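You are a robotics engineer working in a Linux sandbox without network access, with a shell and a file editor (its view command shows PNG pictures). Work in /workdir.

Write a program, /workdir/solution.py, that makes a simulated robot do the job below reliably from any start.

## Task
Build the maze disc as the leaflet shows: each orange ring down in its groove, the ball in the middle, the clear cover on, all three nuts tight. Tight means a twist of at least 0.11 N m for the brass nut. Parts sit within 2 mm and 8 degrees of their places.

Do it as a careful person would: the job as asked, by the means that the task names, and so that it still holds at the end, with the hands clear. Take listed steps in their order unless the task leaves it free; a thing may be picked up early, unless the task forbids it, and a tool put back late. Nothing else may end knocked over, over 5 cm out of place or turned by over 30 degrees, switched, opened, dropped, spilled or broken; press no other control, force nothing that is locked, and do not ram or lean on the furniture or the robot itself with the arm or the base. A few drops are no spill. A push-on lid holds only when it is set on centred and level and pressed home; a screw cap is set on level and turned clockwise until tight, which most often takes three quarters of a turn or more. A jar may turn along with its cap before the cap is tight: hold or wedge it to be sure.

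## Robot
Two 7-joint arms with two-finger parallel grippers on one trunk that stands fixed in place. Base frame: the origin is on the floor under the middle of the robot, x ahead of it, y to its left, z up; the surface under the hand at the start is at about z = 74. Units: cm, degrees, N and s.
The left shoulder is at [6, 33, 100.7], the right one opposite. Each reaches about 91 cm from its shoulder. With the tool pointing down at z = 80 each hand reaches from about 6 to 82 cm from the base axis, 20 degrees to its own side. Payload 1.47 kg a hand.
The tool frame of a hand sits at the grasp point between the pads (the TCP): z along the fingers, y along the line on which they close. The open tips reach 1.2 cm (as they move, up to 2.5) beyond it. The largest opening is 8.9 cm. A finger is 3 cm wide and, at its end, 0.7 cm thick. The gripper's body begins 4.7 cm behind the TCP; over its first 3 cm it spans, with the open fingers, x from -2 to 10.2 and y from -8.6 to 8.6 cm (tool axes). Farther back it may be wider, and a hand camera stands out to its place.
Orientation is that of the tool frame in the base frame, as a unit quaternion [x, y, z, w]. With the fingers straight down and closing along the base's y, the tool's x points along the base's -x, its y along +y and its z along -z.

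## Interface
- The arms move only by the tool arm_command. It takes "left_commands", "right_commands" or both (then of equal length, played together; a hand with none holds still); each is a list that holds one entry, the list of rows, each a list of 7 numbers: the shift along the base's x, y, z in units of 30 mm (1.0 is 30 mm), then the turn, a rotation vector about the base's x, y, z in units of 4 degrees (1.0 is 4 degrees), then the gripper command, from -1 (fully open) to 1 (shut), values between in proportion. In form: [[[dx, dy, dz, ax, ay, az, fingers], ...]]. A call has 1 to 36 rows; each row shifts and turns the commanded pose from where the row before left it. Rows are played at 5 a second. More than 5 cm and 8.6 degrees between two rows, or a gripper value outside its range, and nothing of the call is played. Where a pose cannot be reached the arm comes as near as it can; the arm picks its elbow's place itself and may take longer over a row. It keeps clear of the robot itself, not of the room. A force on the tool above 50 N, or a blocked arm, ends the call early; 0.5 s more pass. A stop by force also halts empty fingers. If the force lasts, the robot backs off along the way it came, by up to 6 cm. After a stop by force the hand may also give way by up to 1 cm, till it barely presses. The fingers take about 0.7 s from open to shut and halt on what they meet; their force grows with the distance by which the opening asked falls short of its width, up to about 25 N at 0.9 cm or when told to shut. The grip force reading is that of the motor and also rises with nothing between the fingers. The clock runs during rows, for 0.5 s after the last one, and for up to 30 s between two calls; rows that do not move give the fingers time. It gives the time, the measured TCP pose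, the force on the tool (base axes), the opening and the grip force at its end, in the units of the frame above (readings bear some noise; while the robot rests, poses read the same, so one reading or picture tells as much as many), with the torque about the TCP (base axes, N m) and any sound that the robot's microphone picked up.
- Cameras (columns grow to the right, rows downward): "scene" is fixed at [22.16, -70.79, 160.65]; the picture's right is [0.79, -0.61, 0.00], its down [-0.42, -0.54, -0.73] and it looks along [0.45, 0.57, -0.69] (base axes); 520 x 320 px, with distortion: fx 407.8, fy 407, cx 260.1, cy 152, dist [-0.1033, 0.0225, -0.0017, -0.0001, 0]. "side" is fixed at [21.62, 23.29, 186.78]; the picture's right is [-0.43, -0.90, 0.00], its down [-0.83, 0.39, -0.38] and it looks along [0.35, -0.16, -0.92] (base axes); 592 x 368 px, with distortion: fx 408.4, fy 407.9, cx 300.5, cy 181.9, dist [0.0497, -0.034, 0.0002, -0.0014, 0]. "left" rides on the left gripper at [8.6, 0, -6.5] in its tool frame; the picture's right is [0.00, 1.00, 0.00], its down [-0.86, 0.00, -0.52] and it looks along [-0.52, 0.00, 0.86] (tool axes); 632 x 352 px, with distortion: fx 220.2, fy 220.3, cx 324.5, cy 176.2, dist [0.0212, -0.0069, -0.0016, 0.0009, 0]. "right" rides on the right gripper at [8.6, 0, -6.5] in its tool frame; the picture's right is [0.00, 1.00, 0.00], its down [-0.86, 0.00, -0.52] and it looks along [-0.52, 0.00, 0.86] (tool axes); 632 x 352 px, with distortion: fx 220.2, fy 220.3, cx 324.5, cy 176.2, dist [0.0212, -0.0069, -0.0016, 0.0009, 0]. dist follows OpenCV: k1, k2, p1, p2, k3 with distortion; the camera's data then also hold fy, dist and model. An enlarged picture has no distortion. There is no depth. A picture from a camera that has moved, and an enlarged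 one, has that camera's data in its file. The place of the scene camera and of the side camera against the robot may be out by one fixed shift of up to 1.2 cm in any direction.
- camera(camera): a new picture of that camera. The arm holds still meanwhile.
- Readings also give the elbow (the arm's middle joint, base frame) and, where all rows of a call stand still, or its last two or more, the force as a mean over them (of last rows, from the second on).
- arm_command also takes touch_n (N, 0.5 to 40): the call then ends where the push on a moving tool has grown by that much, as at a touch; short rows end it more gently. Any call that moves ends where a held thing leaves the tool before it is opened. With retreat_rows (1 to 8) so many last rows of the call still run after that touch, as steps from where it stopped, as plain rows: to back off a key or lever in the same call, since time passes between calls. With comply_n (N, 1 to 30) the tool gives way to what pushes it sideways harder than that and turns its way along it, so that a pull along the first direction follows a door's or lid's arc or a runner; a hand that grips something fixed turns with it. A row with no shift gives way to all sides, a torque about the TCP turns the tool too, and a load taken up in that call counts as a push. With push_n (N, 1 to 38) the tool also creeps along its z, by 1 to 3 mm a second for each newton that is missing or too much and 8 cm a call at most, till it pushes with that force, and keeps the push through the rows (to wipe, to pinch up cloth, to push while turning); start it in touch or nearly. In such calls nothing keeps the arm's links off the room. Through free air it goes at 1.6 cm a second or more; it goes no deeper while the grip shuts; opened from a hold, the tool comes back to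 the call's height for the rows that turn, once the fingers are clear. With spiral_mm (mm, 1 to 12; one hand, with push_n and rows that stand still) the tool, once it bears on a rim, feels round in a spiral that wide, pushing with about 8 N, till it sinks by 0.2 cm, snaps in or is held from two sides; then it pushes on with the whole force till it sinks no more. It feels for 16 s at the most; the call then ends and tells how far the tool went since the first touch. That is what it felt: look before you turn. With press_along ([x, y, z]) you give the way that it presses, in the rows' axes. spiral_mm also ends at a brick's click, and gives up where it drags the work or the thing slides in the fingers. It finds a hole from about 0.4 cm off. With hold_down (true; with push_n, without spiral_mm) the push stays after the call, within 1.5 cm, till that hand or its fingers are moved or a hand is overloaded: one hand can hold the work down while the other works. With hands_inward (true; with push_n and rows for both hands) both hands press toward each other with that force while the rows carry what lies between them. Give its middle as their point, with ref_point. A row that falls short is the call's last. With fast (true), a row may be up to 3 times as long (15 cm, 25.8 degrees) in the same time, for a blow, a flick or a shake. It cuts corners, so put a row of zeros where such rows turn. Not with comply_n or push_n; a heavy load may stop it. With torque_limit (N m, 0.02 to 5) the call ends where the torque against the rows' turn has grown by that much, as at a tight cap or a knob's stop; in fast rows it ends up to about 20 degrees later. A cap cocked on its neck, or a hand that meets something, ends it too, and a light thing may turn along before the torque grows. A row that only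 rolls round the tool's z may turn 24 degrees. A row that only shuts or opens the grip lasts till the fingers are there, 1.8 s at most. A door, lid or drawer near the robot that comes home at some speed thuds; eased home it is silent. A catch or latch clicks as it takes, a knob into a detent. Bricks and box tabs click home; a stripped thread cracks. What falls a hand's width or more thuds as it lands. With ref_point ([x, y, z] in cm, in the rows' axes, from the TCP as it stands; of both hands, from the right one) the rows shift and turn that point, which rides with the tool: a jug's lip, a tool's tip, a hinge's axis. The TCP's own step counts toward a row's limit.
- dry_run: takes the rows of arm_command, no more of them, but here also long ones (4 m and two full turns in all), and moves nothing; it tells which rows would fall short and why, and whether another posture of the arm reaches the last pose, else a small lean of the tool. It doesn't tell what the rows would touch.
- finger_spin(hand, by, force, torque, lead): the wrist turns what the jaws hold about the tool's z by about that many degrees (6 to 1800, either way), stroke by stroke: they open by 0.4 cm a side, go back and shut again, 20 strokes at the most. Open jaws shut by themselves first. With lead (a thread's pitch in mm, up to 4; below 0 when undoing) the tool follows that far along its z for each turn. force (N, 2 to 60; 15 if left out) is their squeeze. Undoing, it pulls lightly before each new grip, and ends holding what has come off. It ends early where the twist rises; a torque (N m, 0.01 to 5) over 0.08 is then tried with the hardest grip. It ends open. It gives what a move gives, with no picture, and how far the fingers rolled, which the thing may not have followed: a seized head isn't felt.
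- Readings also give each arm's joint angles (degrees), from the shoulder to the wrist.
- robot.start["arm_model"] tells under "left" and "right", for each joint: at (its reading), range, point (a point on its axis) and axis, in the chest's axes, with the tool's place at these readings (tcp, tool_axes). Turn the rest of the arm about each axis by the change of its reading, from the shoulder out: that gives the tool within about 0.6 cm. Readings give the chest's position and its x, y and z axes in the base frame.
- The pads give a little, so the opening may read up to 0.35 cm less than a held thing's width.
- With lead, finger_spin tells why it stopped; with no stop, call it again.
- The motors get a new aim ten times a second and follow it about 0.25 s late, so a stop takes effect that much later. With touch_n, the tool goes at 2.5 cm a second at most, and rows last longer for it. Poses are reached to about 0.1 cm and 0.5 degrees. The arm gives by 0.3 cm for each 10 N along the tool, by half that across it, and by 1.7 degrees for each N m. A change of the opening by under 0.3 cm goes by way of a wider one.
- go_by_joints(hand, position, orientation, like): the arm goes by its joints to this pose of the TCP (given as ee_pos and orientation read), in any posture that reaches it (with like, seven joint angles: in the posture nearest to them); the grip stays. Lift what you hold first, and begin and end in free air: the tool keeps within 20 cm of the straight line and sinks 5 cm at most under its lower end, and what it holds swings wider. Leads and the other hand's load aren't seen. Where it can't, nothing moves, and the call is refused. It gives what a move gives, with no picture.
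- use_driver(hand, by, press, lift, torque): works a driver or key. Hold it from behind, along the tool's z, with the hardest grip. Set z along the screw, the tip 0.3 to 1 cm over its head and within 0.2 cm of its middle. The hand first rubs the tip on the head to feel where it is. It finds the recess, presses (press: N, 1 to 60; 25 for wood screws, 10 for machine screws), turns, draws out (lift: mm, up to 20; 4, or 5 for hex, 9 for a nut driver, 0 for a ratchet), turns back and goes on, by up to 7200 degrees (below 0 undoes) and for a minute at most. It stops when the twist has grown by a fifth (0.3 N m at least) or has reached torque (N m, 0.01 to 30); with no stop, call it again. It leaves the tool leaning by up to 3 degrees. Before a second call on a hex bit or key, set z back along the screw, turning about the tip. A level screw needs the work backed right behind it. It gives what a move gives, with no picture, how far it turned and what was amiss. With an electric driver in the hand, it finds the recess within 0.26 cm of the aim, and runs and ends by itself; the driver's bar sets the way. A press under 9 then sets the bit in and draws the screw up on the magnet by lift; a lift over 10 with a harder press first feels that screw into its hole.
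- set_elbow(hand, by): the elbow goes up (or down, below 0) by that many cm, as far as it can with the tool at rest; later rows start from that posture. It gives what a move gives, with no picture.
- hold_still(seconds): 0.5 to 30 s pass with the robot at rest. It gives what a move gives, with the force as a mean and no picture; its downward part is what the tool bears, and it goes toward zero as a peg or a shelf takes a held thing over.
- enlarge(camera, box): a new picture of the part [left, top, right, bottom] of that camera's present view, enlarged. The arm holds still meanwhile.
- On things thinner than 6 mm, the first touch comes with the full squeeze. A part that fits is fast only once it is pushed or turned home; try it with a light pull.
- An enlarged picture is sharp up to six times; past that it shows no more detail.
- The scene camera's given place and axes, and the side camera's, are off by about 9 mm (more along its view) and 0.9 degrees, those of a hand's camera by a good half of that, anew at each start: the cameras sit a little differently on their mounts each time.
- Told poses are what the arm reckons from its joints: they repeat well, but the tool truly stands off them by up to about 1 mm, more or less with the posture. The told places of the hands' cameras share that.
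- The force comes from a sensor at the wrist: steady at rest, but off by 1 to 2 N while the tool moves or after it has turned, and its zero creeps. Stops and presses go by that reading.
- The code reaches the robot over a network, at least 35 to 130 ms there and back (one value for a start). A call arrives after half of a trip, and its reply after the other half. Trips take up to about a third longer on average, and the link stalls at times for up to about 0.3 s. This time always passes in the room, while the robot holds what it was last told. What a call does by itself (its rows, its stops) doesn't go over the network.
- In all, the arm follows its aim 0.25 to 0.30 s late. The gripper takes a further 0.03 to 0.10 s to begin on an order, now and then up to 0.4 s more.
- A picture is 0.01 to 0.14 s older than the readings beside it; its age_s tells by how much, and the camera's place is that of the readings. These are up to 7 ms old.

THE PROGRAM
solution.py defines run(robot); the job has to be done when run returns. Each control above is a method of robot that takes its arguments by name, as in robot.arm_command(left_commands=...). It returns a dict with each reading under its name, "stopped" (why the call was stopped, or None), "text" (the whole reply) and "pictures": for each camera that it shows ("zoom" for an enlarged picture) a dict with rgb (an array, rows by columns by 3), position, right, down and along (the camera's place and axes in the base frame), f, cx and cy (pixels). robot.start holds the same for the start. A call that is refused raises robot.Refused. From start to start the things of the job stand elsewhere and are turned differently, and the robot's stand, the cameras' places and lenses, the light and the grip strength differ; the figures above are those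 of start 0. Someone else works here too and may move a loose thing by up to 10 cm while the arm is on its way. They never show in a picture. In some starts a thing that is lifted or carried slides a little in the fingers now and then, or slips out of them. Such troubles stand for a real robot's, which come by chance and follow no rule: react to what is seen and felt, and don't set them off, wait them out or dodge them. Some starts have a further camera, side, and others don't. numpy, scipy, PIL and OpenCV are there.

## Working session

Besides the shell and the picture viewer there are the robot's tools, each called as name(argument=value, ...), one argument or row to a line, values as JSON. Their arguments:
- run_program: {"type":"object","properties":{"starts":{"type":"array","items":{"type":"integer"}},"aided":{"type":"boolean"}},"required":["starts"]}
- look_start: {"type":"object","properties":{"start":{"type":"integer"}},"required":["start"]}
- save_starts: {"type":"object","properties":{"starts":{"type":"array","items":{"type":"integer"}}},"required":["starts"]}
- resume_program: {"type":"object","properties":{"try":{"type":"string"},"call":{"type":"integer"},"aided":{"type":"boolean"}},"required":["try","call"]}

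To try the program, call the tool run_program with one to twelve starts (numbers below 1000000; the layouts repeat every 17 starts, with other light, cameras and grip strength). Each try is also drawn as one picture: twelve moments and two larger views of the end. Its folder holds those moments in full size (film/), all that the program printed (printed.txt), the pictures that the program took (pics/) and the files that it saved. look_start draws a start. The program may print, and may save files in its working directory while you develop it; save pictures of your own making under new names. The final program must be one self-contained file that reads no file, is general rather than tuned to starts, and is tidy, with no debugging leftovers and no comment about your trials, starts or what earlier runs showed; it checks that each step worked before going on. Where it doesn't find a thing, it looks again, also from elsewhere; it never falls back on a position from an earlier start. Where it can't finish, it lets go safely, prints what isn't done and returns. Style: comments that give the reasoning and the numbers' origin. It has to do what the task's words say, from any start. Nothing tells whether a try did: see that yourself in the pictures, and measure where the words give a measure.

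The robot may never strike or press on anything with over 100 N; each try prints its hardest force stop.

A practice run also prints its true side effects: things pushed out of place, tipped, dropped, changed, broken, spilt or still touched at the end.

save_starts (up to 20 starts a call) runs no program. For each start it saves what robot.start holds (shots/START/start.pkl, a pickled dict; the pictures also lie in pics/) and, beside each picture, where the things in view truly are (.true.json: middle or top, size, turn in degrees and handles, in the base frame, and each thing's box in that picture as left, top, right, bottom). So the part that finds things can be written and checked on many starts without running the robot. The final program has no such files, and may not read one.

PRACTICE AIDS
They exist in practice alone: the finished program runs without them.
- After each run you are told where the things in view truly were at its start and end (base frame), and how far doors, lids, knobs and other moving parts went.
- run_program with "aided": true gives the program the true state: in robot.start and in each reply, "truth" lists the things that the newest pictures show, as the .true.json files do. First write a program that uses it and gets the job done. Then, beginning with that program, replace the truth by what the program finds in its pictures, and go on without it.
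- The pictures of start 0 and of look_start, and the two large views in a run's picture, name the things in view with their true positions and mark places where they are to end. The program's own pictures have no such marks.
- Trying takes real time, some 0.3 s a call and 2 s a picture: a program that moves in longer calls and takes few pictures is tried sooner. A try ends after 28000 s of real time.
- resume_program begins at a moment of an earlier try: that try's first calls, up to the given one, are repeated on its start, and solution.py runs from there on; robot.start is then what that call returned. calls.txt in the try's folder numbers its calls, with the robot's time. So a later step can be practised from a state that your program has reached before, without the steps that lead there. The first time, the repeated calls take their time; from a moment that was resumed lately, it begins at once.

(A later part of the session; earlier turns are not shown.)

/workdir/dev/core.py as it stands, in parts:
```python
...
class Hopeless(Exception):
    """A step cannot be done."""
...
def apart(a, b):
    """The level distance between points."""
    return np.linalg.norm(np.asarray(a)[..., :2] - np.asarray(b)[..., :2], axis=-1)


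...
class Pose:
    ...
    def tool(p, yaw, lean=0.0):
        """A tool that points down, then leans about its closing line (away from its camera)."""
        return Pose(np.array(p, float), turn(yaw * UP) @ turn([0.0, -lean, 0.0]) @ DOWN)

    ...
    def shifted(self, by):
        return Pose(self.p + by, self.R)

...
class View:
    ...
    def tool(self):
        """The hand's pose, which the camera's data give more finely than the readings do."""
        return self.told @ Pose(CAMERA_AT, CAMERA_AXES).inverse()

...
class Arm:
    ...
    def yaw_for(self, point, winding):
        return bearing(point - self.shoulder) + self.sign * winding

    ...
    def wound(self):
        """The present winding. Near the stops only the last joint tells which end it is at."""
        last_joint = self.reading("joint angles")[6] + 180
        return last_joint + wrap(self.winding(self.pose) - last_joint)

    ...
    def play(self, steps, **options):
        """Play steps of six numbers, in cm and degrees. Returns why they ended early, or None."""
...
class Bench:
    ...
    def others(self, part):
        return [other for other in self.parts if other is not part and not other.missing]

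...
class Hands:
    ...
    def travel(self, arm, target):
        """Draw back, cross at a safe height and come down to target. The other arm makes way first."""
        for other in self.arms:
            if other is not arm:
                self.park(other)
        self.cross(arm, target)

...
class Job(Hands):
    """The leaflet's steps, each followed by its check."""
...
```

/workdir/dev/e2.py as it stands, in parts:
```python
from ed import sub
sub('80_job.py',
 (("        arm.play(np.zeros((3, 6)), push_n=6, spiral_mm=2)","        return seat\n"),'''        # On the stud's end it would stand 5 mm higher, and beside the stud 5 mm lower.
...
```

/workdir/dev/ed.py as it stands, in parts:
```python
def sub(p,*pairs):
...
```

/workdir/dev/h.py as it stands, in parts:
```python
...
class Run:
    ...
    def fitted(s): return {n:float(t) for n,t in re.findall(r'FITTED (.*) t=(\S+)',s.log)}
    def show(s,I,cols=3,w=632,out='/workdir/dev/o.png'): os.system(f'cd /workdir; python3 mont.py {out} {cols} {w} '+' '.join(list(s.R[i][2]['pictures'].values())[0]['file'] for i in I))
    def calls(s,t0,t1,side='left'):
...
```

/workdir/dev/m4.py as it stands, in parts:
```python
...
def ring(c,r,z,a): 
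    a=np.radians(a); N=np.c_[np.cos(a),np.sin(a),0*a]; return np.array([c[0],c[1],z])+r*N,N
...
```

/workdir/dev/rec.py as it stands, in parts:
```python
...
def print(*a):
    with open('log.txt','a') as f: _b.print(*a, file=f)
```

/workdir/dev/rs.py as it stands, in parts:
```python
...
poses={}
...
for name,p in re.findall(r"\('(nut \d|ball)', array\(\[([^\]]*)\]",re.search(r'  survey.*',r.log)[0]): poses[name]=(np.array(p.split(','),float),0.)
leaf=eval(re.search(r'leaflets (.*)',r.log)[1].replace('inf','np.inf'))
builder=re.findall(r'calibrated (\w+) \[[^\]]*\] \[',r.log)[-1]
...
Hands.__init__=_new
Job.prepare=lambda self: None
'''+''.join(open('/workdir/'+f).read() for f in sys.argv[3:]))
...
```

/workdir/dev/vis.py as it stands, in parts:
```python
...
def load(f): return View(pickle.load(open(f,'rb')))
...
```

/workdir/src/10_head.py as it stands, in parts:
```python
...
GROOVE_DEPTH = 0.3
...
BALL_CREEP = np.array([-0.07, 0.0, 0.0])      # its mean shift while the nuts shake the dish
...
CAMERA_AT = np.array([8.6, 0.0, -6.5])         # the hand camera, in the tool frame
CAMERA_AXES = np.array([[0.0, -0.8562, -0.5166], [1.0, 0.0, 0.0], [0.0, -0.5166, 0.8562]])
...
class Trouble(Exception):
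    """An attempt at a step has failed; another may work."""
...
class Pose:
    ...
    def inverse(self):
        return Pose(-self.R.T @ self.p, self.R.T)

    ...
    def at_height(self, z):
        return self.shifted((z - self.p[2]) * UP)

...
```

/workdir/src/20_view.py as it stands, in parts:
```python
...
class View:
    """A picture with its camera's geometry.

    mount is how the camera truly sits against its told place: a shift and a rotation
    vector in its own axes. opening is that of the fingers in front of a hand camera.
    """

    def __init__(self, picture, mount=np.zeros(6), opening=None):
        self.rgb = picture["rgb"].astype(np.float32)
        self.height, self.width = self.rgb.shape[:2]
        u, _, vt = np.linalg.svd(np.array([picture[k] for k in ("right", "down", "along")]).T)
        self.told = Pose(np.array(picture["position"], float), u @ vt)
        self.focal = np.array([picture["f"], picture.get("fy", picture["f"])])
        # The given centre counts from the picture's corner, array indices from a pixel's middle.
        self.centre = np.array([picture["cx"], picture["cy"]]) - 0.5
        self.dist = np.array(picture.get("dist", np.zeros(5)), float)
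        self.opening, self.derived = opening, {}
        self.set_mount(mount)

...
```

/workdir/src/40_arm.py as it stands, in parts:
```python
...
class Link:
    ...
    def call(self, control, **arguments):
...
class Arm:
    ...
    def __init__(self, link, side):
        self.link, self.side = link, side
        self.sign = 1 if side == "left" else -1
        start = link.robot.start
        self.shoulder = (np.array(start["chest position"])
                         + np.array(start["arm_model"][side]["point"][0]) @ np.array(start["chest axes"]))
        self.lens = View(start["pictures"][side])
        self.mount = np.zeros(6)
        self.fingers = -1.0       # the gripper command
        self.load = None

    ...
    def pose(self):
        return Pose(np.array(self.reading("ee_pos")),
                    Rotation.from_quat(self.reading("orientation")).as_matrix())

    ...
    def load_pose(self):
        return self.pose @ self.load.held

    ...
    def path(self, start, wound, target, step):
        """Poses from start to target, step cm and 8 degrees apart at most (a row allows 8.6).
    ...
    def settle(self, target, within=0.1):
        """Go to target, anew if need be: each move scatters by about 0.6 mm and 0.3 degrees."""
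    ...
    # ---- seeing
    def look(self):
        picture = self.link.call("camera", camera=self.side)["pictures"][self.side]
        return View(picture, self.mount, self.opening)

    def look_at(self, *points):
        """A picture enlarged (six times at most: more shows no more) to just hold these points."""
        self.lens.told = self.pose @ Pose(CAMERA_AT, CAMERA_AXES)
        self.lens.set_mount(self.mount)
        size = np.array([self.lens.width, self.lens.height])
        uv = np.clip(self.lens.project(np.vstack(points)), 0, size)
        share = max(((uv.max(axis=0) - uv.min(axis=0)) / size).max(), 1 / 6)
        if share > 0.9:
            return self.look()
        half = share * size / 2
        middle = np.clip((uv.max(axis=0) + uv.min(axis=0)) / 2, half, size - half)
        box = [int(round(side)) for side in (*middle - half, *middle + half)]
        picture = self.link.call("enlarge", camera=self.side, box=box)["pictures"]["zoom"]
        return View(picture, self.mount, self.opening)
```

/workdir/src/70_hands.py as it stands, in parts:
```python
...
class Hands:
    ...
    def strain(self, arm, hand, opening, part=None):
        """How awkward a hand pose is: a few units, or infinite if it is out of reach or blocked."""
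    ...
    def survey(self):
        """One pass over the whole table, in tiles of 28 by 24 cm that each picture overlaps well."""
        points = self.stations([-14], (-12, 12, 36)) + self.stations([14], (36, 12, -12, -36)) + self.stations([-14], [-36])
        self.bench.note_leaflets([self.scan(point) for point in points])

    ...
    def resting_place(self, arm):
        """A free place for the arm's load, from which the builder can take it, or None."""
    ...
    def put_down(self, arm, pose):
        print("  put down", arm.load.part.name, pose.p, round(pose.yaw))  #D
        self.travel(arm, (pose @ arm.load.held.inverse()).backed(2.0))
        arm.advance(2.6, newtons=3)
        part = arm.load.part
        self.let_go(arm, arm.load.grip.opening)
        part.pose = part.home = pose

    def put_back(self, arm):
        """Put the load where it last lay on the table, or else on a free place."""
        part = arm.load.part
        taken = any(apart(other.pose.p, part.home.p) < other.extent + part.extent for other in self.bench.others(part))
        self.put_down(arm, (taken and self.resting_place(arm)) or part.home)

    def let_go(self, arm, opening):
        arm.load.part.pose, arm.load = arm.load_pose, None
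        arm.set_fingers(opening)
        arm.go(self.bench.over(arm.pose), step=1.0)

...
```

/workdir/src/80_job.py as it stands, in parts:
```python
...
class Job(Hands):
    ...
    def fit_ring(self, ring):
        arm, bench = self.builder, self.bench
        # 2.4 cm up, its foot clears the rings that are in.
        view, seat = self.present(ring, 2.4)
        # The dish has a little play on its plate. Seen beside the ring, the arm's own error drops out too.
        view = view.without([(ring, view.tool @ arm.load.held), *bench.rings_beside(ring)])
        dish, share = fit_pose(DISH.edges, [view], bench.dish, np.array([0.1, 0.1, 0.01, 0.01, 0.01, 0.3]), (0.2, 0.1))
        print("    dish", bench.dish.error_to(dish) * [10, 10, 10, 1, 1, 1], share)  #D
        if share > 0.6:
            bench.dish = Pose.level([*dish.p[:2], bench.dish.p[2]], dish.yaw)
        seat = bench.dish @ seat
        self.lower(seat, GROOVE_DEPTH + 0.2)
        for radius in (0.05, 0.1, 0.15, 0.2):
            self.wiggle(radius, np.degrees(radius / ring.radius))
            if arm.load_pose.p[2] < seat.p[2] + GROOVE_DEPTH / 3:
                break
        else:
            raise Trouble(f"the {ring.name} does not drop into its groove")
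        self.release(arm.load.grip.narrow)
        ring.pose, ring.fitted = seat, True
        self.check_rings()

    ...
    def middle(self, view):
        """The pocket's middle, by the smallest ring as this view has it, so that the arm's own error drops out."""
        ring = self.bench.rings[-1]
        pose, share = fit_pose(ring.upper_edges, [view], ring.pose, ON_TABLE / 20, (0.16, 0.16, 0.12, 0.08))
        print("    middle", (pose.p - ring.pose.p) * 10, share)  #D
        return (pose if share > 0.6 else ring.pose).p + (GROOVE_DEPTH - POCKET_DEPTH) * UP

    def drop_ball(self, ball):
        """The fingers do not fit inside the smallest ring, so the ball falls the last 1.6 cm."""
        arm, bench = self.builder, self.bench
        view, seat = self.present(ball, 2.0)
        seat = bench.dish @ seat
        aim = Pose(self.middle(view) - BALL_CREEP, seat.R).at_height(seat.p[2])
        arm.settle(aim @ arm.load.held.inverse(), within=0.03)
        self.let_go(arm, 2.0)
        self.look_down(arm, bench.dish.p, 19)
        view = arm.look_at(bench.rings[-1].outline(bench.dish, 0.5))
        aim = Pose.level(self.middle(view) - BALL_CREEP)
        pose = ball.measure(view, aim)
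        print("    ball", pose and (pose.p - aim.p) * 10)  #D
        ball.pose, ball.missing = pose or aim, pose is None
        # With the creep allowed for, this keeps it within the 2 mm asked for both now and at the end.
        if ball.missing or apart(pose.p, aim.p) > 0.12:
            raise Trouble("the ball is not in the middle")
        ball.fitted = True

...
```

```bash
cd /workdir && ls runs/021_start80 | head -20; grep -n "CAMERA_AT\|CAMERA_AXES" src/*.py | cut -c1-170; for s in 80 81 83 84 85; do echo "== $s"; grep -A12 "take ball" runs/021_start$s/log.txt | grep "take ball\|gauge\|confirm\|middle\|settle\|  ball \[" | cut -c1-140; grep "    ball \[" runs/021_start$s/log.txt; done | head -90
```

```text
calls.txt
film
film.png
log.txt
pics
printed.txt
rec.pkl
solution.py
src/10_head.py:55:CAMERA_AT = np.array([8.6, 0.0, -6.5])         # the hand camera, in the tool frame
src/10_head.py:56:CAMERA_AXES = np.array([[0.0, -0.8562, -0.5166], [1.0, 0.0, 0.0], [0.0, -0.5166, 0.8562]])
src/20_view.py:57:        return self.told @ Pose(CAMERA_AT, CAMERA_AXES).inverse()
src/35_parts.py:176:        lens = bearing(held.inverse()(CAMERA_AT))
src/40_arm.py:74:        return pose.shifted(-pose.R @ (CAMERA_AT + distance * CAMERA_AXES[:, 2]))
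src/40_arm.py:156:        self.lens.told = self.pose @ Pose(CAMERA_AT, CAMERA_AXES)
src/60_bench.py:9:    return np.vstack([fingers, links, body, around(CAMERA_AT, 2.5, 1.8), around(-20 * UP, 10)])
== 80
  take ball left at [74.49 16.32 76.82] lean 0 winding 119 slack 2.0 t=488.1
      settle 0.28/0.37
      settle 0.24/0.54
    gauge [0.08 0.74 0.84] [ 0.09 -0.07 -0.53]
    confirm [0. 0. 0.]
    middle [ 0.41 -0.37 -0.  ] 0.9855072463768116
      settle 0.84/0.28 0.65/0.36 1.44/0.43 0.82/0.37 0.86/0.59 0.74/0.36 0.52/0.37 0.81/0.37
    middle [ 0.93  0.12 -0.  ] 0.9176470588235294
    ball [0.9 0.  0. ]
== 81
  take ball left at [62.73 -3.77 76.79] lean 0 winding 138 slack 4.9 t=476.0
      settle 0.74/0.34
      settle 0.53/0.26
    gauge [0.53 0.27 0.66] [ 0.18 -0.14 -0.11]
    confirm [-0.18 -0.02  0.16]
    middle [ 1.14  0.05 -0.  ] 0.9538461538461539
      settle 0.45/0.22 0.34/0.18 0.47/0.18 1.19/0.18 0.36/0.42 0.36/0.08 0.95/0.08 0.36/0.08
    middle [ 1.06 -0.26 -0.  ] 0.9444444444444444
  take ball left at [60.86 21.96 78.09] lean 0 winding 176 slack 16.5 t=532.9
      settle 0.48/0.29
      settle 0.44/0.29
      settle 0.23/0.26
      settle 0.38/0.33
  take ball left at [62.73 -3.74 76.79] lean 0 winding 138 slack 4.9 t=598.3
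      settle 0.80/0.12
      settle 0.51/0.12
    gauge [ 0.5  -0.06  0.03] [ 0.09 -0.07  0.05]
    confirm [-0.18 -0.02  0.16]
    middle [ 1.11 -0.19 -0.  ] 0.9242424242424242
      settle 0.38/0.50 0.61/0.41 0.37/0.48 0.82/0.31 0.56/0.41 0.37/0.50 0.31/0.53 0.79/0.31
    middle [ 0.97 -0.46 -0.  ] 0.967391304347826
  take ball left at [60.86 22.01 78.09] lean 0 winding 176 slack 16.5 t=655.8
      settle 0.78/0.21
      settle 0.40/0.52
      settle 0.99/0.37
      settle 0.93/0.31
  take ball left at [62.67 -3.67 76.79] lean 0 winding 138 slack 5.0 t=725.3
      settle 0.80/0.20
      settle 0.87/0.34
    gauge [0.31 0.62 0.43] [-0.04  0.32 -0.11]
    confirm [-0.18 -0.02  0.16]
    middle [ 0.8  -0.13 -0.  ] 0.9482758620689655
      settle 0.39/0.21 0.31/0.55 1.01/0.17 0.20/0.17
    middle [ 0.71 -0.03 -0.  ] 0.9247311827956989
    ball [ 1.8 -0.6  0. ]
    ball [1.8 0.  0. ]
    ball [ 0.9 -0.6  0. ]
== 83
  take ball right at [ 73.98 -11.51  76.86] lean -10 winding 168 slack 5.3 t=475.7
      settle 0.87/0.20
      settle 1.06/0.42 1.07/0.26 0.56/0.26
  take ball left at [46.47 -5.9  76.74] lean 0 winding 181 slack 16.3 t=515.8
      settle 0.46/0.12
      settle 0.84/0.26
    gauge [ 0.61 -0.36 -0.15] [-0.25  0.05 -0.02]
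    confirm [-0.22 -0.25  0.06]
    middle [ 0.98 -0.1  -0.  ] 0.9705882352941176
      settle 0.50/0.19 0.51/0.50 1.00/0.19 0.51/0.19 0.76/0.19 0.85/0.69 0.32/0.19 1.18/0.19
    middle [0.54 0.25 0.  ] 1.0
  take ball left at [60.82 12.19 78.04] lean 0 winding 186 slack 13.8 t=584.3
      settle 0.63/0.33
      settle 0.30/0.42
      settle 0.54/0.19
      settle 0.90/0.38
  take ball left at [ 36.47 -13.9   76.74] lean 0 winding 186 slack 16.6 t=653.9
      settle 1.16/0.36 0.75/0.36
      settle 0.68/0.44
    gauge [-0.03  0.2  -0.1 ] [ 0.2   0.15 -0.36]
    confirm [0. 0. 0.]
    middle [ 0.71 -0.27 -0.  ] 0.9545454545454546
      settle 0.63/0.31 0.51/0.28 0.53/0.31 0.54/0.28 0.40/0.63 0.57/0.48 1.14/0.42 0.87/0.32
    middle [ 0.69  0.01 -0.  ] 0.9787234042553191
    ball [1.8 0.9 0. ]
    ball [ 0.3 -0.3  0. ]
== 84
  take ball left at [67.41 -2.17 76.8 ] lean 0 winding 150 slack 1.7 t=426.9
      settle 0.70/0.28
      settle 0.42/0.28
    gauge [-0.36  0.46  0.18] [ 0.1  -0.06 -0.25]
    confirm [-0.17 -0.24  0.17]
    middle [ 0.39  0.04 -0.  ] 0.9661016949152542
      settle 0.43/0.06 0.41/0.06 0.37/0.06 1.19/0.06 0.91/0.06 0.52/0.06 0.58/0.06 1.16/0.06
    middle [ 0.53 -0.31 -0.  ] 0.9230769230769231
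    ball [0.9 0.6 0. ]
== 85
  take ball right at [ 76.39 -21.17  77.02] lean -20 winding 175 slack 9.0 t=463.9
      settle 1.24/0.12 1.18/0.19 0.49/0.45
      settle 0.88/0.20
  take ball left at [46.38 -8.09 76.76] lean 0 winding 233 slack 14.9 t=493.0
```

```bash
cd /workdir && cat dev/ed.py && cat > /tmp/e1.py <<'EOF'
import sys; sys.path.insert(0,'/workdir/dev')
from ed import sub
sub('10_head.py',
 ("CAMERA_AT = np.array([8.6, 0.0, -6.5])         # the hand camera, in the tool frame",
  "CAMERA_AT = np.array([8.6, 0.0, -6.5])         # the hand camera in the tool frame, to 3 mm"))
sub('20_view.py',
 ("""    vector in its own axes. opening is that of the fingers in front of a hand camera.
    \"\"\"

    def __init__(self, picture, mount=np.zeros(6), opening=None):""",
  """    vector in its own axes. For a hand camera, opening is that of the fingers in front of it,
    and place is its told place in the tool frame.
    \"\"\"

    def __init__(self, picture, mount=np.zeros(6), opening=None, place=CAMERA_AT):"""),
 ("self.opening, self.derived = opening, {}","self.opening, self.place, self.derived = opening, place, {}"),
 ("return self.told @ Pose(CAMERA_AT, CAMERA_AXES).inverse()","return self.told @ Pose(self.place, CAMERA_AXES).inverse()"))
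sub('40_arm.py',
 ("        self.mount = np.zeros(6)\n","        self.mount = np.zeros(6)\n        self.places = []          # the camera's told place in the tool frame, from each picture\n"),
 ("""    def look(self):
        picture = self.link.call("camera", camera=self.side)["pictures"][self.side]
        return View(picture, self.mount, self.opening)
""","""    def view(self, picture):
        \"\"\"The mean over all pictures takes out the readings' rounding and the arm's last settling (0.3 mm).\"\"\"
        self.places.append(self.pose.inverse()(picture["position"]))
        return View(picture, self.mount, self.opening, np.mean(self.places, axis=0))

    def look(self):
        return self.view(self.link.call("camera", camera=self.side)["pictures"][self.side])
"""),
 ("""        picture = self.link.call("enlarge", camera=self.side, box=box)["pictures"]["zoom"]
        return View(picture, self.mount, self.opening)
""","""        return self.view(self.link.call("enlarge", camera=self.side, box=box)["pictures"]["zoom"])
"""))
sub('80_job.py',
 ("""            if arm.load_pose.p[2] < seat.p[2] + GROOVE_DEPTH / 3:
                break
        else:
            raise Trouble(f"the {ring.name} does not drop into its groove")
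""","""            if arm.load_pose.p[2] < seat.p[2] + GROOVE_DEPTH / 3:
                break
        # The hand's height is good to a millimetre or so. In doubt, the look that follows decides.
        if arm.load_pose.p[2] > seat.p[2] + 2 * GROOVE_DEPTH / 3:
            raise Trouble(f"the {ring.name} does not drop into its groove")
"""),
 ("""        aim = Pose(self.middle(view) - BALL_CREEP, seat.R).at_height(seat.p[2])
        arm.settle(aim @ arm.load.held.inverse(), within=0.03)
""","""        arm.settle(Pose(self.middle(view), seat.R).at_height(seat.p[2]) @ arm.load.held.inverse(), within=0.05)
"""))
EOF
python3 /tmp/e1.py && ./mk.sh && cat mk.sh && python3 -c "import solution"
```

```text
def sub(p,*pairs):
    p='/workdir/src/'+p; s=open(p).read()
    for a,b in pairs:
        if isinstance(a,tuple):
            i=s.index(a[0]); j=s.index(a[1],i) if a[1] else len(s); s=s[:i]+b+s[j:]
        else:
            assert s.count(a)==1,(p,s.count(a),a); s=s.replace(a,b)
    open(p,'w').write(s)
#!/bin/bash
# mk.sh        -> solution.py with debugging lines and recorder;  mk.sh final -> without
cat src/[1-8]*.py > dev/core.py
if [ "$1" = final ]; then grep -v '#D$' dev/core.py > solution.py
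else cat dev/core.py $1 dev/rec.py > solution.py; fi
python3 -m pyflakes solution.py 2>/dev/null; python3 -m py_compile solution.py
```

```bash
cd /workdir/dev && cat slips.py | head -30; python3 slips.py 01 02 2>&1 | tail -5; python3 slips.py 012 013 014 015 016 017 018 019 020 021 2>&1 | cut -c1-200 | tail -50
```

```text
from h import *
import sys
for d in sorted(sum((glob.glob(f'/workdir/runs/{p}_start*') for p in sys.argv[1:]),[])):
    if not os.path.exists(d+'/log.txt') or not os.path.exists(d+'/rec.pkl'): continue
    L=open(d+'/log.txt').read(); takes=[(float(t),n) for n,t in re.findall(r'take (.*?) (?:left|right) at .* t=(\S+)',L)]
    R=[]
    with open(d+'/rec.pkl','rb') as f:
        while True:
            try: R.append(pickle.load(f))
            except Exception: break
    out=[]
    for i,(n,k,r) in enumerate(R):
        s=r.get('stopped') or ''
        if s and not any(w in s for w in('as much as was asked','torque asked','it sank')):
            side='left' if 'left_commands' in k or k.get('hand')=='left' else 'right'
            t,nm=max([x for x in takes if x[0]<=r['clock']],default=(0,'-'))
            out.append(f"   t={r['clock']} (+{r['clock']-t:.0f}s {nm}) {r[side+'_ee_pos']} {r.get('sound')} {s[:90]}")
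    n=len(re.findall('has slid',L))
    if out or n: print(os.path.basename(d),'slid',n,*out,sep='\n' if 0 else ' ')
013_start51 slid 1
013_start52 slid 3
013_start53 slid 1    t=261.4 (+25s large ring) [43.76, -11.52, 81.51] None stopped in row 19 (right hand): the held thing left the tool; the commanded pose is now th
013_start54 slid 1
013_start55 slid 0    t=172.5 (+30s largest ring) [51.2, -9.11, 83.51] None stopped in row 8 (left hand): the held thing left the tool; the commanded pose is now the     t=439.4 (+17s small ring) [82.
013_start57 slid 5
013_start62 slid 2    t=323.0 (+31s large ring) [41.06, -14.82, 83.47] None stopped in row 6 (left hand): the held thing left the tool; the commanded pose is now the 
014_start63 slid 4
014_start64 slid 1    t=454.7 (+30s smallest ring) [58.17, 17.48, 83.56] None stopped in row 11 (left hand): the held thing left the tool; the commanded pose is now the
014_start66 slid 0    t=237.4 (+16s large ring) [69.05, -27.79, 83.39] None stopped in row 1 (right hand): the held thing left the tool; the commanded pose is now the
014_start67 slid 1
014_start68 slid 8    t=354.8 (+21s small ring) [73.74, 38.98, 83.45] None stopped in row 6 (left hand): the held thing left the tool; the commanded pose is now the 
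014_start70 slid 8
015_start77 slid 0    t=1120.4 (+51s nut 3) [55.63, 3.8, 80.81] None the grip shut on nothing
015_start79 slid 0    t=710.9 (+15s nut 1) [64.28, 33.38, 83.38] None stopped in row 10 (left hand): the held thing left the tool; the commanded pose is now the
021_start82 slid 0    t=228.9 (+26s large ring) [76.29, -18.97, 83.35] None stopped in row 6 (right hand): the held thing left the tool; the commanded pose is now the    t=321.6 (+10s large ring) [56.
021_start85 slid 0    t=160.2 (+22s largest ring) [50.87, -16.61, 83.52] None stopped in row 5 (left hand): the held thing left the tool; the commanded pose is now the 
```

```bash
cd /workdir/dev && cat > x_drop.py <<'EOF'
_present=Job.present
def _dropping(self, part, height):
    arm,b=self.builder,self.bench
    for d in DROPS:
        if part.name.startswith(d[0]):
            DROPS.remove(d); _,at,z,v=d
            p=arm.pose.p.copy() if at is None else np.r_[b.dish.p[:2]+at,0]
            p[2]=b.table+z
            if at is not None:
                hand=Pose.tool(p,arm.yaw_for(p,np.clip(arm.wound(),30,330)))
                hand=hand.shifted(np.r_[(p-(hand@arm.load.held).p)[:2],0])
                self.travel(arm,hand)
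            step=np.r_[np.array(v)/5,0,0,0,0]
            rows=[[*map(float,step/[3,3,3,4,4,4]),1.0 if i<2 else float(1-2*(arm.load.grip.width+1.5)/8.9)] for i in range(6)]
            r=self.link.call('arm_command',**{arm.side+'_commands':[rows]})
            arm.fingers=rows[-1][6]
            arm.play(np.zeros((6,6)))
            print('DROPPED',part.name,arm.pose.p,r.get('sound'),r['stopped'],self.link.readings['clock'])
            self.link.call('camera',camera='scene')
            raise Trouble('dropped on purpose')
    return _present(self,part,height)
Job.present=_dropping
_fetch=Job.fetch
def _until(self,part):
    if part.name==UNTIL: raise Hopeless('end of the test')
    return _fetch(self,part)
Job.fetch=_until
EOF
echo "DROPS=[('ball',None,9.5,(-8,8)),('ball',(-3,3),9.5,(0,0))]; UNTIL='cover'" > cfg.py
grep FITTED ../runs/021_start84/log.txt; python3 rs.py 021_start84 426.9 dev/cfg.py dev/x_drop.py
```

```text
FITTED largest ring t=195.0
FITTED large ring t=233.8
FITTED small ring t=328.9
FITTED smallest ring t=424.1
FITTED ball t=462.2
FITTED cover t=491.7
FITTED nut 1 t=677.1
FITTED nut 2 t=856.8
FITTED nut 3 t=1062.0
resume 021_start84 call 219 fitted ['largest ring', 'large ring', 'small ring', 'smallest ring']
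```

resume_program(
  try="021_start84",
  call=219,
)

```text
start 84: the program ran to its end; ended at 533 s after 80 calls; force stops 0; side effects: mz ring0 is still touched; picture: runs/022_start84/film.png
truly, at the start (base frame, cm): smallest maze ring middle [59.2, -32.7, 74.9], turned -58.0 degrees; small maze ring middle [84.4, 44.9, 74.9], turned 95.0 degrees; large maze ring middle [59.2, -16.1, 74.9], turned -55.0 degrees; largest maze ring middle [38.1, -5.1, 74.9], turned 33.0 degrees; steel ball middle [67.4, -2.3, 74.6], turned -68.0 degrees; clear cover middle [52.6, 42.0, 76.1], turned 85.0 degrees; brass nut middle [76.4, 3.8, 74.7], turned 32.0 degrees; brass nut middle [67.3, 42.5, 74.7], turned 169.0 degrees; brass nut middle [73.1, 29.8, 74.7], turned -156.0 degrees; ball holder middle [73.5, -4.0, 74.6], turned -90.0 degrees; maze dish middle [60.5, 12.0, 76.4], turned -90.0 degrees; cover rest middle [56.1, 41.1, 74.6], turned -81.0 degrees
truly, at the end (base frame, cm): smallest maze ring middle [40.1, 65.4, 97.5], turned 145.0 degrees; small maze ring middle [60.6, 11.8, 76.0], turned -90.0 degrees; large maze ring middle [60.5, 12.4, 76.0], turned -91.0 degrees; largest maze ring middle [60.6, 12.0, 76.0], turned -90.0 degrees; steel ball middle [57.4, 15.1, 76.1], turned -30.0 degrees; clear cover middle [52.6, 42.0, 76.1], turned 85.0 degrees; brass nut middle [76.4, 3.8, 74.7], turned 32.0 degrees; brass nut middle [67.3, 42.5, 74.7], turned 169.0 degrees; brass nut middle [73.1, 29.8, 74.7], turned -156.0 degrees; lamp module middle [56.0, 70.0, 76.1], turned -90.0 degrees; tower pole middle [55.0, 80.0, 76.9], turned -90.0 degrees; lamp module middle [67.0, 69.0, 76.1], turned -90.0 degrees; cover rest middle [56.1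, 41.1, 74.6], turned -81.0 degrees
```

```bash
cd /workdir && cut -c1-200 runs/022_start84/log.txt | head -60
```

```text
  take ball left at [67.41 -2.17 76.8 ] lean 0 winding 150 slack 1.7 t=430.4
      ball share 0.83432126 113.18007
    look (array([67.39, -2.33, 74.02]), np.float64(0.0), np.float64(0.0), array([-0.21, -1.65,  0.  ])) [ 31.6  60.7  -4.5  45.7   4.1  73.8 -31.6]
      settle 0.70/0.11
      settle 0.49/0.15
    grip False 1.19 1.2 27.3 [-0.11  0.35  0.42]
DROPPED ball [57.81  7.29 83.51] None None 451.0
Trying again: dropped on purpose.
      ball share 0.7703861 121.216644
    identify ball [65.14 -3.48 74.02] (array([65.18, -3.67, 74.02]), np.float64(0.0), np.float64(0.0))
  take ball left at [65.18 -3.67 76.8 ] lean 0 winding 137 slack 2.9 t=456.8
      ball share 0.7480309 118.6323
    look (array([65.14, -3.53, 74.02]), np.float64(0.0), np.float64(0.0), array([-0.35,  1.4 ,  0.  ])) [ 33.   56.   -2.5  54.4   2.3  69.6 -43.9]
      settle 0.73/0.30
      settle 0.40/0.50
    grip False 1.19 1.2 27.7 [-0.17  0.06 -0.28]
DROPPED ball [57.5  15.   83.48] None None 475.6
Trying again: dropped on purpose.
      ball share 0.30456144 2.8520813
    identify ball [71.78 -2.45 74.02] None
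      ball share 0.2999182 2.984024
    identify ball [71.63 -5.   74.02] None
      ball share 0.28833294 2.1437683
    identify ball [60.83 34.9  74.02] None
      ball share 0.31816322 2.5242462
    identify ball [74.78 -2.45 74.02] None
      ball share 0.2957998 4.334137
    identify ball [69.68 18.85 74.02] None
      ball share 0.3119454 3.5610733
    identify ball [67.88 20.65 74.02] None
      ball share 0.7614424 139.75684
    identify ball [57.52 15.   75.52] (array([57.52, 15.03, 75.52]), np.float64(0.0), np.float64(0.0))
  take smallest ring left at [60.52 11.9  79.09] lean 0 winding 221 slack 13.9 t=484.1
      ring share 0.7909090909090909
    look (array([60.59, 11.87, 75.21]), np.float64(0.1), np.float64(0.0), array([ 0.66, -0.28, -0.13])) [28.7 30.3 -8.9 98.6  5.6 51.6 36.8]
      settle 0.41/0.23
      settle 0.38/0.12
    grip False 3.53 3.6 27.7 [-0.04  0.12 -0.45]
  put down smallest ring [ 59.45 -32.11  74.02] 32
Trying again: the left hand did not get to its aim (left hand out of reach, approached as far as the arm can: row 10 (row 10: the arm is stretched; short by 0.5 cm and 0.0 degrees)).
  put down smallest ring [ 59.45 -32.11  74.02] 32
Trying again: the left hand did not get to its aim (left hand out of reach, approached as far as the arm can: row 1 (row 1: the arm is stretched; short by 2.3 cm and 2.0 degrees)).
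  put down smallest ring [ 59.45 -32.11  74.02] 32
Trying again: the left hand did not get to its aim (left hand out of reach, approached as far as the arm can: row 1 (row 1: the arm is stretched; short by 2.3 cm and 2.0 degrees)).
  put down smallest ring [ 59.45 -32.11  74.02] 32
Trying again: the left hand did not get to its aim (left hand out of reach, approached as far as the arm can: row 1 (row 1: the arm is stretched; short by 2.3 cm and 2.0 degrees)).
  put down smallest ring [ 59.45 -32.11  74.02] 32
Trying again: the left hand did not get to its aim (left hand out of reach, approached as far as the arm can: row 1 (row 1: the arm is stretched; short by 2.7 cm and 2.0 degrees)).
  put down smallest ring [ 59.45 -32.11  74.02] 32
Trying again: the left hand did not get to its aim (left hand out of reach, approached as far as the arm can: row 1 (row 1: the arm is stretched; short by 2.6 cm and 2.0 degrees)).
  put down smallest ring [ 59.45 -32.11  74.02] 32
Trying again: the left hand did not get to its aim (left hand out of reach, approached as far as the arm can: row 1 (row 1: the arm is stretched; short by 2.7 cm and 2.0 degrees)).
  put down smallest ring [ 59.45 -32.11  74.02] 32
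Trying again: the left hand did not get to its aim (left hand out of reach, approached as far as the arm can: row 1 (row 1: the arm is stretched; short by 2.6 cm and 2.0 degrees)).
  put down smallest ring [ 59.45 -32.11  74.02] 32
Trying again: the left hand did not get to its aim (left hand out of reach, approached as far as the arm can: row 1 (row 1: the arm is stretched; short by 2.7 cm and 2.0 degrees)).
  put down smallest ring [ 59.45 -32.11  74.02] 32
Trying again: the left hand did not get to its aim (left hand out of reach, approached as far as the arm can: row 1 (row 1: the arm is stretched; short by 2.6 cm and 2.0 degrees)).
  put down smallest ring [ 59.45 -32.11  74.02] 32
Trying again: the left hand did not get to its aim (left hand out of reach, approached as far as the arm can: row 1 (row 1: the arm is stretched; short by 2.6 cm and 2.0 degrees)).
```

View /workdir/runs/022_start84/film.png

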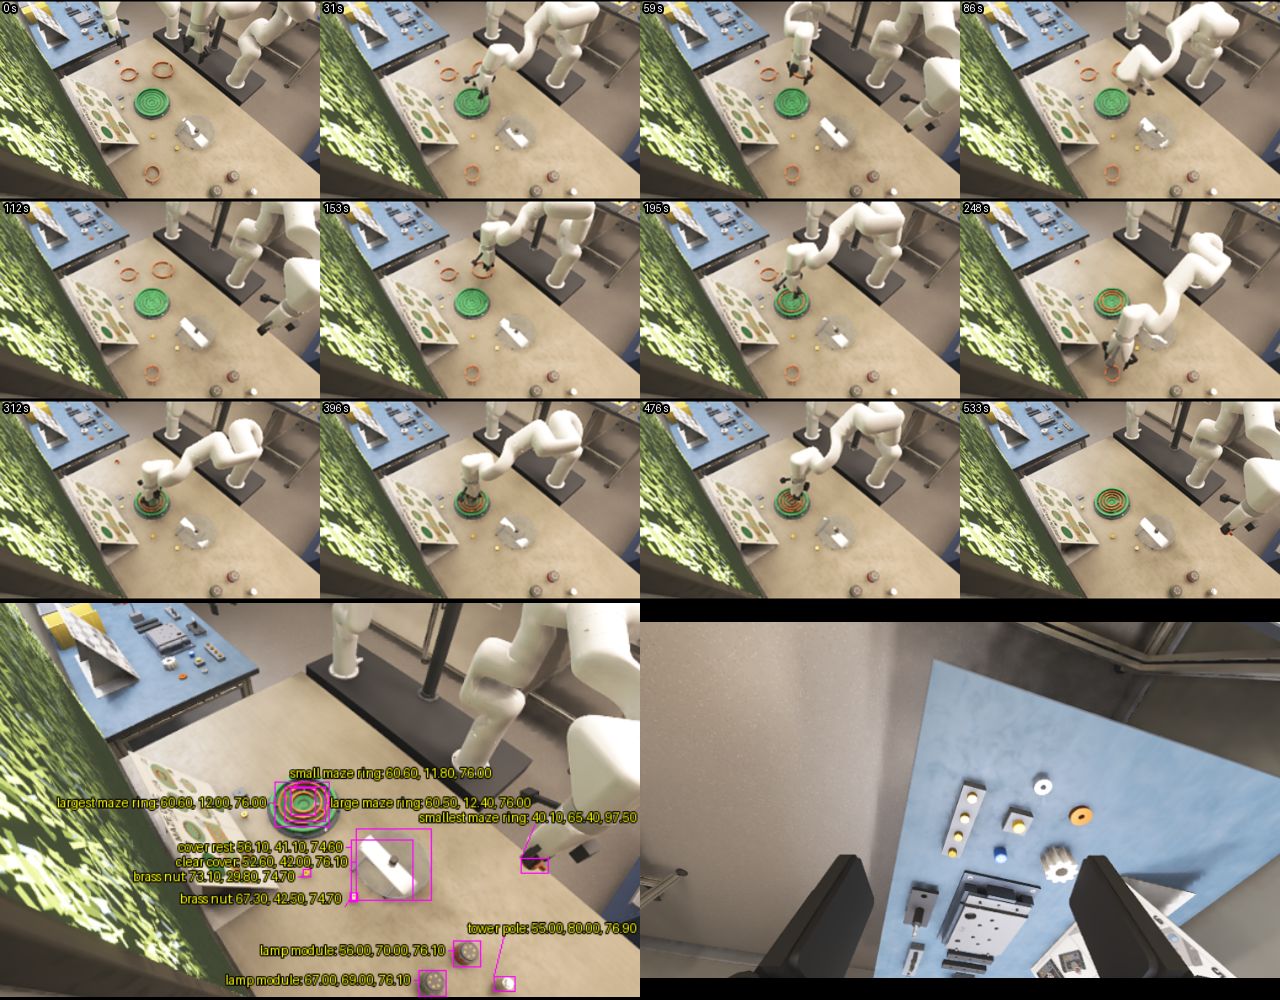

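```bash
cd /workdir && cat > /tmp/e2.py <<'EOF'
import sys; sys.path.insert(0,'/workdir/dev')
from ed import sub
sub('70_hands.py',
 (("    def put_back(self, arm):","    def let_go("),
 '''    def put_back(self, arm):
        """Put the load where it last lay on the table, or on a free place if that is taken or out of reach."""
        part, grip = arm.load.part, arm.load.grip
        taken = any(apart(other.pose.p, part.home.p) < other.extent + part.extent for other in self.bench.others(part))
        barred = taken or not np.isfinite(self.strain(arm, part.home @ grip.hand, grip.opening, part))
        self.put_down(arm, (barred and self.resting_place(arm)) or part.home)

'''))
s=open('/workdir/dev/rs.py').read()
s=s.replace("leaf=eval(","""homes={}
for name,tt,p,yaw in re.findall(r'take (.*?) (?:left|right) at .* t=(\\S+)\\n(?:      .*\\n)*    look \\(array\\(\\[([^\\]]*)\\]\\), np.float64\\(([^)]*)\\)',r.log):
    p=np.array(p.split(','),float)
    if float(tt)<t and name in F and apart(p,r.dish.p)>11: poses[name]=(p,float(yaw))
leaf=eval(""")
s=s.replace("Job.prepare=lambda self: None","Job.prepare=lambda self: self.survey() if globals().get('SURVEY') else None")
open('/workdir/dev/rs.py','w').write(s)
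EOF
python3 /tmp/e2.py && cd dev && echo "DROPS=[('ball',(-3,3),9.5,(0,0)),('cover',None,9.5,(0,-8)),('cover',(-2,3),9.5,(0,0))]; UNTIL='nut 1'; SURVEY=1" > cfg.py && python3 rs.py 021_start84 426.9 dev/cfg.py dev/x_drop.py
```

```text
resume 021_start84 call 219 fitted ['largest ring', 'large ring', 'small ring', 'smallest ring']
```

resume_program(
  try="021_start84",
  call=219,
)

```text
start 84: the program ran to its end; ended at 1831 s after 808 calls; force stops 0; side effects: none; picture: runs/023_start84/film.png
truly, at the start (base frame, cm): smallest maze ring middle [59.2, -32.7, 74.9], turned -58.0 degrees; small maze ring middle [84.4, 44.9, 74.9], turned 95.0 degrees; large maze ring middle [59.2, -16.1, 74.9], turned -55.0 degrees; largest maze ring middle [38.1, -5.1, 74.9], turned 33.0 degrees; steel ball middle [67.4, -2.3, 74.6], turned -68.0 degrees; clear cover middle [52.6, 42.0, 76.1], turned 85.0 degrees; brass nut middle [76.4, 3.8, 74.7], turned 32.0 degrees; brass nut middle [67.3, 42.5, 74.7], turned 169.0 degrees; brass nut middle [73.1, 29.8, 74.7], turned -156.0 degrees; ball holder middle [73.5, -4.0, 74.6], turned -90.0 degrees; maze dish middle [60.5, 12.0, 76.4], turned -90.0 degrees; cover rest middle [56.1, 41.1, 74.6], turned -81.0 degrees
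truly, at the end (base frame, cm): smallest maze ring middle [60.0, 11.8, 76.0], turned -89.0 degrees; small maze ring middle [60.5, 11.8, 76.0], turned -91.0 degrees; large maze ring middle [60.5, 12.3, 76.0], turned -91.0 degrees; largest maze ring middle [60.6, 11.9, 76.0], turned -91.0 degrees; steel ball middle [60.5, 11.9, 75.9], turned -31.0 degrees; clear cover middle [58.5, 14.8, 78.7], turned 59.0 degrees; brass nut middle [76.4, 3.8, 74.7], turned 32.0 degrees; brass nut middle [67.3, 42.5, 74.7], turned 169.0 degrees; brass nut middle [73.1, 29.8, 74.7], turned -156.0 degrees; lamp module middle [56.0, 70.0, 76.1], turned -90.0 degrees; tower pole middle [55.0, 80.0, 76.9], turned -90.0 degrees; lamp module middle [67.0, 69.0, 76.1], turned -90.0 degrees; cover rest middle [56.1, 41.1, 74.6], turned -81.0 degrees
```

```bash
cd /workdir && grep -v "settle\|share\|identify.*None\|confirm\|   grip" runs/023_start84/log.txt | cut -c1-170 | head -110
```

```text
  take ball left at [67.41 -2.17 76.8 ] lean 0 winding 150 slack 1.7 t=502.3
    look (array([67.39, -2.34, 74.02]), np.float64(0.0), np.float64(0.0), array([-0.21, -1.65,  0.  ])) [ 31.2  61.4  -3.3  44.6   3.   74.2 -31.4]
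DROPPED ball [57.57 14.82 83.46] None None 530.8
Trying again: dropped on purpose.
    identify ball [57.72 15.3  74.77] (array([57.72, 15.27, 74.77]), np.float64(0.0), np.float64(0.0))
  take smallest ring left at [60.52 11.9  79.09] lean 0 winding 221 slack 13.9 t=876.5
    look (array([60.58, 11.88, 75.21]), np.float64(0.1), np.float64(0.0), array([ 0.61, -0.24, -0.1 ])) [ 32.3  30.7 -13.   98.3   8.6  52.   35.3]
  put down smallest ring [46.57 -6.37 74.04] 65
  take small ring left at [60.52 11.9  78.19] lean 0 winding 221 slack 14.0 t=902.2
    look (array([60.5 , 11.85, 75.3 ]), np.float64(159.4), np.float64(2.4), array([-0.25, -0.49,  0.77])) [ 30.8  30.6 -11.3  98.2   6.9  51.8  36.2]
  put down small ring [ 36.52 -14.1   74.02] 124
  take large ring left at [55.52 10.14 78.93] lean 0 winding 134 slack 17.9 t=927.0
    look (array([60.56, 11.89, 75.33]), np.float64(-71.3), np.float64(1.4), array([ 0.43, -0.08,  1.13])) [ 21.2  23.3   4.  109.   -2.   47.8 -44.6]
  put down large ring [ 60.52 -10.1   74.02] -88
  take largest ring left at [53.7   9.5  78.92] lean 0 winding 136 slack 19.2 t=951.0
    look (array([60.49, 11.8 , 75.22]), np.float64(69.7), np.float64(0.2), array([-0.32, -0.97, -0.02])) [ 21.7  20.9   4.8 112.9  -2.3  46.2 -42.8]
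  put down largest ring [ 48.52 -28.1   74.02] 36
Trying again: the left hand did not get to its aim (stopped in row 12 (left hand): the held thing left the tool; the commanded pose is now the measured one).
    identify largest ring [ 52.74 -17.67  74.02] (array([ 52.64, -17.81,  75.05]), np.float64(42.8), np.float64(7.5))
Trying again: no hand can get at the ball.
  take largest ring left at [ 45.4  -15.98  78.23] lean 0 winding 124 slack 9.4 t=995.4
    look (array([ 52.57, -17.92,  75.08]), np.float64(42.6), np.float64(7.5), array([-0.77, -1.07,  0.26])) [ 35.6  41.8  25.3  83.  -27.4  61.6 -38. ]
    gauge [0.51 0.21 0.35] [-0.37  0.21 -0.09]
    dish [ 0.16 -0.7   0.21 -0.02 -0.01 -0.05] 0.9852150537634409
    touch [ 0.16 -0.03 -0.39 -0.27  0.08  0.09] [0.1, 0.0, 0.5]
    circle 0.05 None [ 0.56 -0.24 -3.53] [-1.7, 0.8, 4.0]
    check largest ring [ 0.1  -0.05 -0.09] [-0.31 -0.16 -0.15] 0.36 0.98
FITTED largest ring t=1034.2
  take large ring left at [ 55.22 -10.25  77.73] lean 0 winding 133 slack 6.9 t=1036.4
    look (array([ 60.49, -10.2 ,  74.06]), np.float64(-88.9), np.float64(0.0), array([-0.32, -1.03,  0.42])) [ 40.1  44.1   1.8  75.   -1.8  60.9 -46. ]
    gauge [ 0.55 -0.1   0.87] [ 0.43 -0.14 -0.65]
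    dish [-0.04  0.01 -0.08 -0.01 -0.01 -0.01] 0.9779116465863453
    touch [ 0.33 -0.39 -0.46 -0.04 -0.15 -0.03] [0.1, 0.1, 0.3]
    circle 0.05 None [ 0.68 -0.12 -3.59] [-1.5, 0.8, 4.4]
    check largest ring [ 0.12 -0.23 -0.44] [-0.03  0.09 -0.06] -0.32 0.99
    check large ring [-0.06  0.31 -0.5 ] [-0.04 -0.18  0.19] -0.33 1.0
FITTED large ring t=1081.4
  take small ring left at [ 36.52 -14.1   76.99] lean 0 winding 221 slack 16.4 t=1083.7
    look (array([ 36.51, -14.23,  74.07]), np.float64(124.3), np.float64(0.0), array([-0.06, -1.27,  0.47])) [ 58.7  25.7  -1.6 105.4   0.6  48.8  40.3]
    gauge [0.09 0.1  0.21] [ 0.22  0.07 -0.2 ]
    dish [-0.26  0.19  0.01 -0.   -0.02 -0.12] 0.9969040247678018
    touch [ 0.81 -0.39  3.47  0.27 -0.11 -0.25] [0.1, 0.1, 0.6]
    circle 0.05 None [ 0.93  0.05 -0.03] [0.3, -0.1, 3.2]
    circle 0.1 None [ 0.83 -0.35 -0.23] [-2.1, 0.9, 5.8]
    circle 0.15 None [ 0.67 -0.06 -0.93] [-0.6, 0.9, 4.8]
    circle 0.2 None [ 0.62  0.3  -1.03] [-0.1, 0.4, 4.7]
    check largest ring [ 0.45 -0.4  -0.18] [-0.21  0.07 -0.77] 0.1 0.99
    check large ring [-0.16  0.73 -0.17] [-0.05 -0.42 -0.58] 0.22 1.0
    check small ring [-0.31 -1.07  0.02] [-0.22 -0.13 -1.32] 0.18 1.0
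FITTED small ring t=1139.6
  take smallest ring left at [46.57 -6.37 77.91] lean 0 winding 309 slack 15.9 t=1142.1
    look (array([46.48, -6.42, 74.05]), np.float64(65.0), np.float64(0.0), array([-0.94, -0.48,  0.08])) [ 60.5  28.4 -18.6 102.9  11.2  50.5 121.6]
    gauge [-0.27 -0.21 -0.13] [0.11 0.56 0.33]
    dish [-0.06  0.39 -0.14 -0.   -0.   -0.43] 1.0
    touch [ 0.28 -0.16  1.34 -0.05 -0.42 -0.18] [-0.3, 0.1, -0.2]
    circle 0.05 None [ 0.47 -0.28 -3.76] [-2.4, 1.2, 5.5]
    check largest ring [ 0.01 -0.53 -0.23] [-0.05  0.05 -0.3 ] -0.15 0.99
    check large ring [ 0.19  0.51 -0.44] [ 0.   -0.13 -0.06] -0.32 1.0
    check small ring [-0.28 -0.8  -0.3 ] [-0.03 -0.14 -0.75] -0.21 0.99
    check smallest ring [ 0.75  0.19 -0.26] [-0.15 -0.25  0.55] -0.18 0.99
FITTED smallest ring t=1193.0
    identify ball [57.6  15.09 75.52] (array([57.54, 15.06, 75.52]), np.float64(0.0), np.float64(0.0))
  take smallest ring left at [60.5  11.89 79.09] lean 0 winding 220 slack 14.0 t=1204.4
    look (array([60.57, 11.87, 75.21]), np.float64(-0.5), np.float64(0.0), array([ 0.71, -0.15, -0.08])) [ 8.5 31.1 15.  97.9 -9.8 52.4 46.1]
  put down smallest ring [46.48 -6.42 74.02] 65
  take small ring left at [60.5  11.89 78.19] lean 0 winding 210 slack 14.0 t=1228.2
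    look (array([60.49, 11.88, 75.29]), np.float64(157.7), np.float64(2.4), array([-0.1 , -0.1 ,  0.72])) [ 9.  30.7 14.3 98.4 -9.  52.  35.9]
  put down small ring [ 36.51 -14.23  74.02] 124
  take large ring left at [55.48 10.18 78.93] lean 0 winding 134 slack 17.9 t=1254.0
    look (array([60.57, 11.87, 75.31]), np.float64(-71.2), np.float64(1.6), array([ 0.69, -0.23,  0.95])) [ -1.3  26.1  28.8 108.8 -16.7  49.3 -35.1]
  put down large ring [ 60.49 -10.2   74.02] -89
  take ball left at [57.54 15.06 78.3 ] lean 0 winding 184 slack 17.9 t=1277.7
    look (array([57.47, 15.03, 75.52]), np.float64(0.0), np.float64(0.0), array([-0.69, -0.28,  0.  ])) [  3.7  24.3  17.  108.9  -9.4  47.8  10.6]
  put down ball [67.39 -2.34 74.02] 0
  take large ring left at [ 55.19 -10.31  77.73] lean 0 winding 132 slack 6.9 t=1301.7
    look (array([ 60.49, -10.2 ,  74.09]), np.float64(-89.6), np.float64(0.0), array([ 0.05, -0.01,  0.67])) [ 22.7  47.8  28.3  74.  -23.1  63.6 -35.4]
    gauge [ 0.73 -0.17  0.67] [-0.1  -0.44 -1.38]
    dish [ 0.43 -0.67  0.16 -0.01 -0.01 -0.29] 0.993963782696177
    touch [ 0.08  0.4   1.69 -0.2   0.05 -0.2 ] [0.1, 0.2, -0.3]
    circle 0.05 None [ 0.57  0.12 -3.49] [-0.5, 0.3, 3.4]
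    check largest ring [ 0.43  0.13 -0.08] [-0.17  0.02 -0.01] 0.13 0.99
    check large ring [-0.41  0.04 -0.08] [ 0.   -0.27 -0.08] 0.18 1.0
FITTED large ring t=1339.9
  take small ring left at [ 36.51 -14.23  76.99] lean 0 winding 221 slack 16.3 t=1342.4
    look (array([ 36.52, -14.38,  74.08]), np.float64(124.6), np.float64(0.0), array([ 0.03, -1.53,  0.6 ])) [ 56.   26.4   1.4 104.1  -0.9  49.6  42.2]
    gauge [0.07 0.03 0.22] [ 0.25 -0.31 -0.25]
    gauge [-2.45 -2.07  2.34] [ 0.22 -0.19 -0.58]
    dish [ 0.03  0.21 -0.01 -0.   -0.02 -0.16] 0.9938650306748467
    touch [ 0.11 -0.28  0.09  0.13 -0.04 -0.08] [-0.3, -0.1, 0.7]
    circle 0.05 None [ 0.6   0.18 -3.21] [-2.1, 1.0, 4.3]
    check largest ring [ 0.12  0.05 -0.4 ] [0.01 0.06 0.1 ] -0.32 0.99
    check large ring [-0.16 -0.21 -0.44] [-0.09 -0.17  0.06] -0.25 1.0
    check small ring [-0.07 -0.48 -0.38] [ 0.08 -0.02 -0.52] -0.33 1.0
FITTED small ring t=1398.7
  take smallest ring left at [46.48 -6.42 77.89] lean 0 winding 309 slack 16.0 t=1401.3
    look (array([46.49, -6.52, 74.03]), np.float64(65.0), np.float64(0.0), array([ 0.18, -0.97,  0.12])) [ 60.8  28.2 -18.5 103.5  11.   50.  122. ]
    gauge [ 0.96  0.2  -0.01] [0.15 0.27 0.29]
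    dish [-0.1   0.08 -0.01 -0.   -0.    0.19] 1.0
    touch [ 0.03 -0.15  1.5  -0.06  0.02 -0.  ] [-0.1, 0.2, -0.2]
    circle 0.05 None [ 0.57 -0.04 -3.8 ] [-1.7, 1.0, 4.3]
    check largest ring [ 0.25 -0.28 -0.31] [-0.22  0.01 -0.13] -0.03 0.99
    check large ring [ 0.04  0.22 -0.36] [ 0.11 -0.2  -0.14] -0.14 0.99
    check small ring [-0.31 -0.28 -0.22] [-0.12 -0.02 -0.72] -0.14 1.0
    check smallest ring [ 0.52  0.36 -0.14] [-0.29 -0.39  1.22] -0.01 0.99
FITTED smallest ring t=1445.2
  take ball left at [67.39 -2.34 76.8 ] lean 0 winding 150 slack 1.7 t=1448.0
    look (array([67.39, -2.37, 74.02]), np.float64(0.0), np.float64(0.0), array([ 0.02, -0.33,  0.  ])) [ 29.6  60.4   0.8  46.5  -0.8  73.  -29.8]
    gauge [-0.49  0.19  0.25] [-0.1   0.06  0.  ]
    middle [ 0.09  0.2  -0.  ] 0.971830985915493
    middle [ 0.22 -0.12  0.  ] 1.0
```

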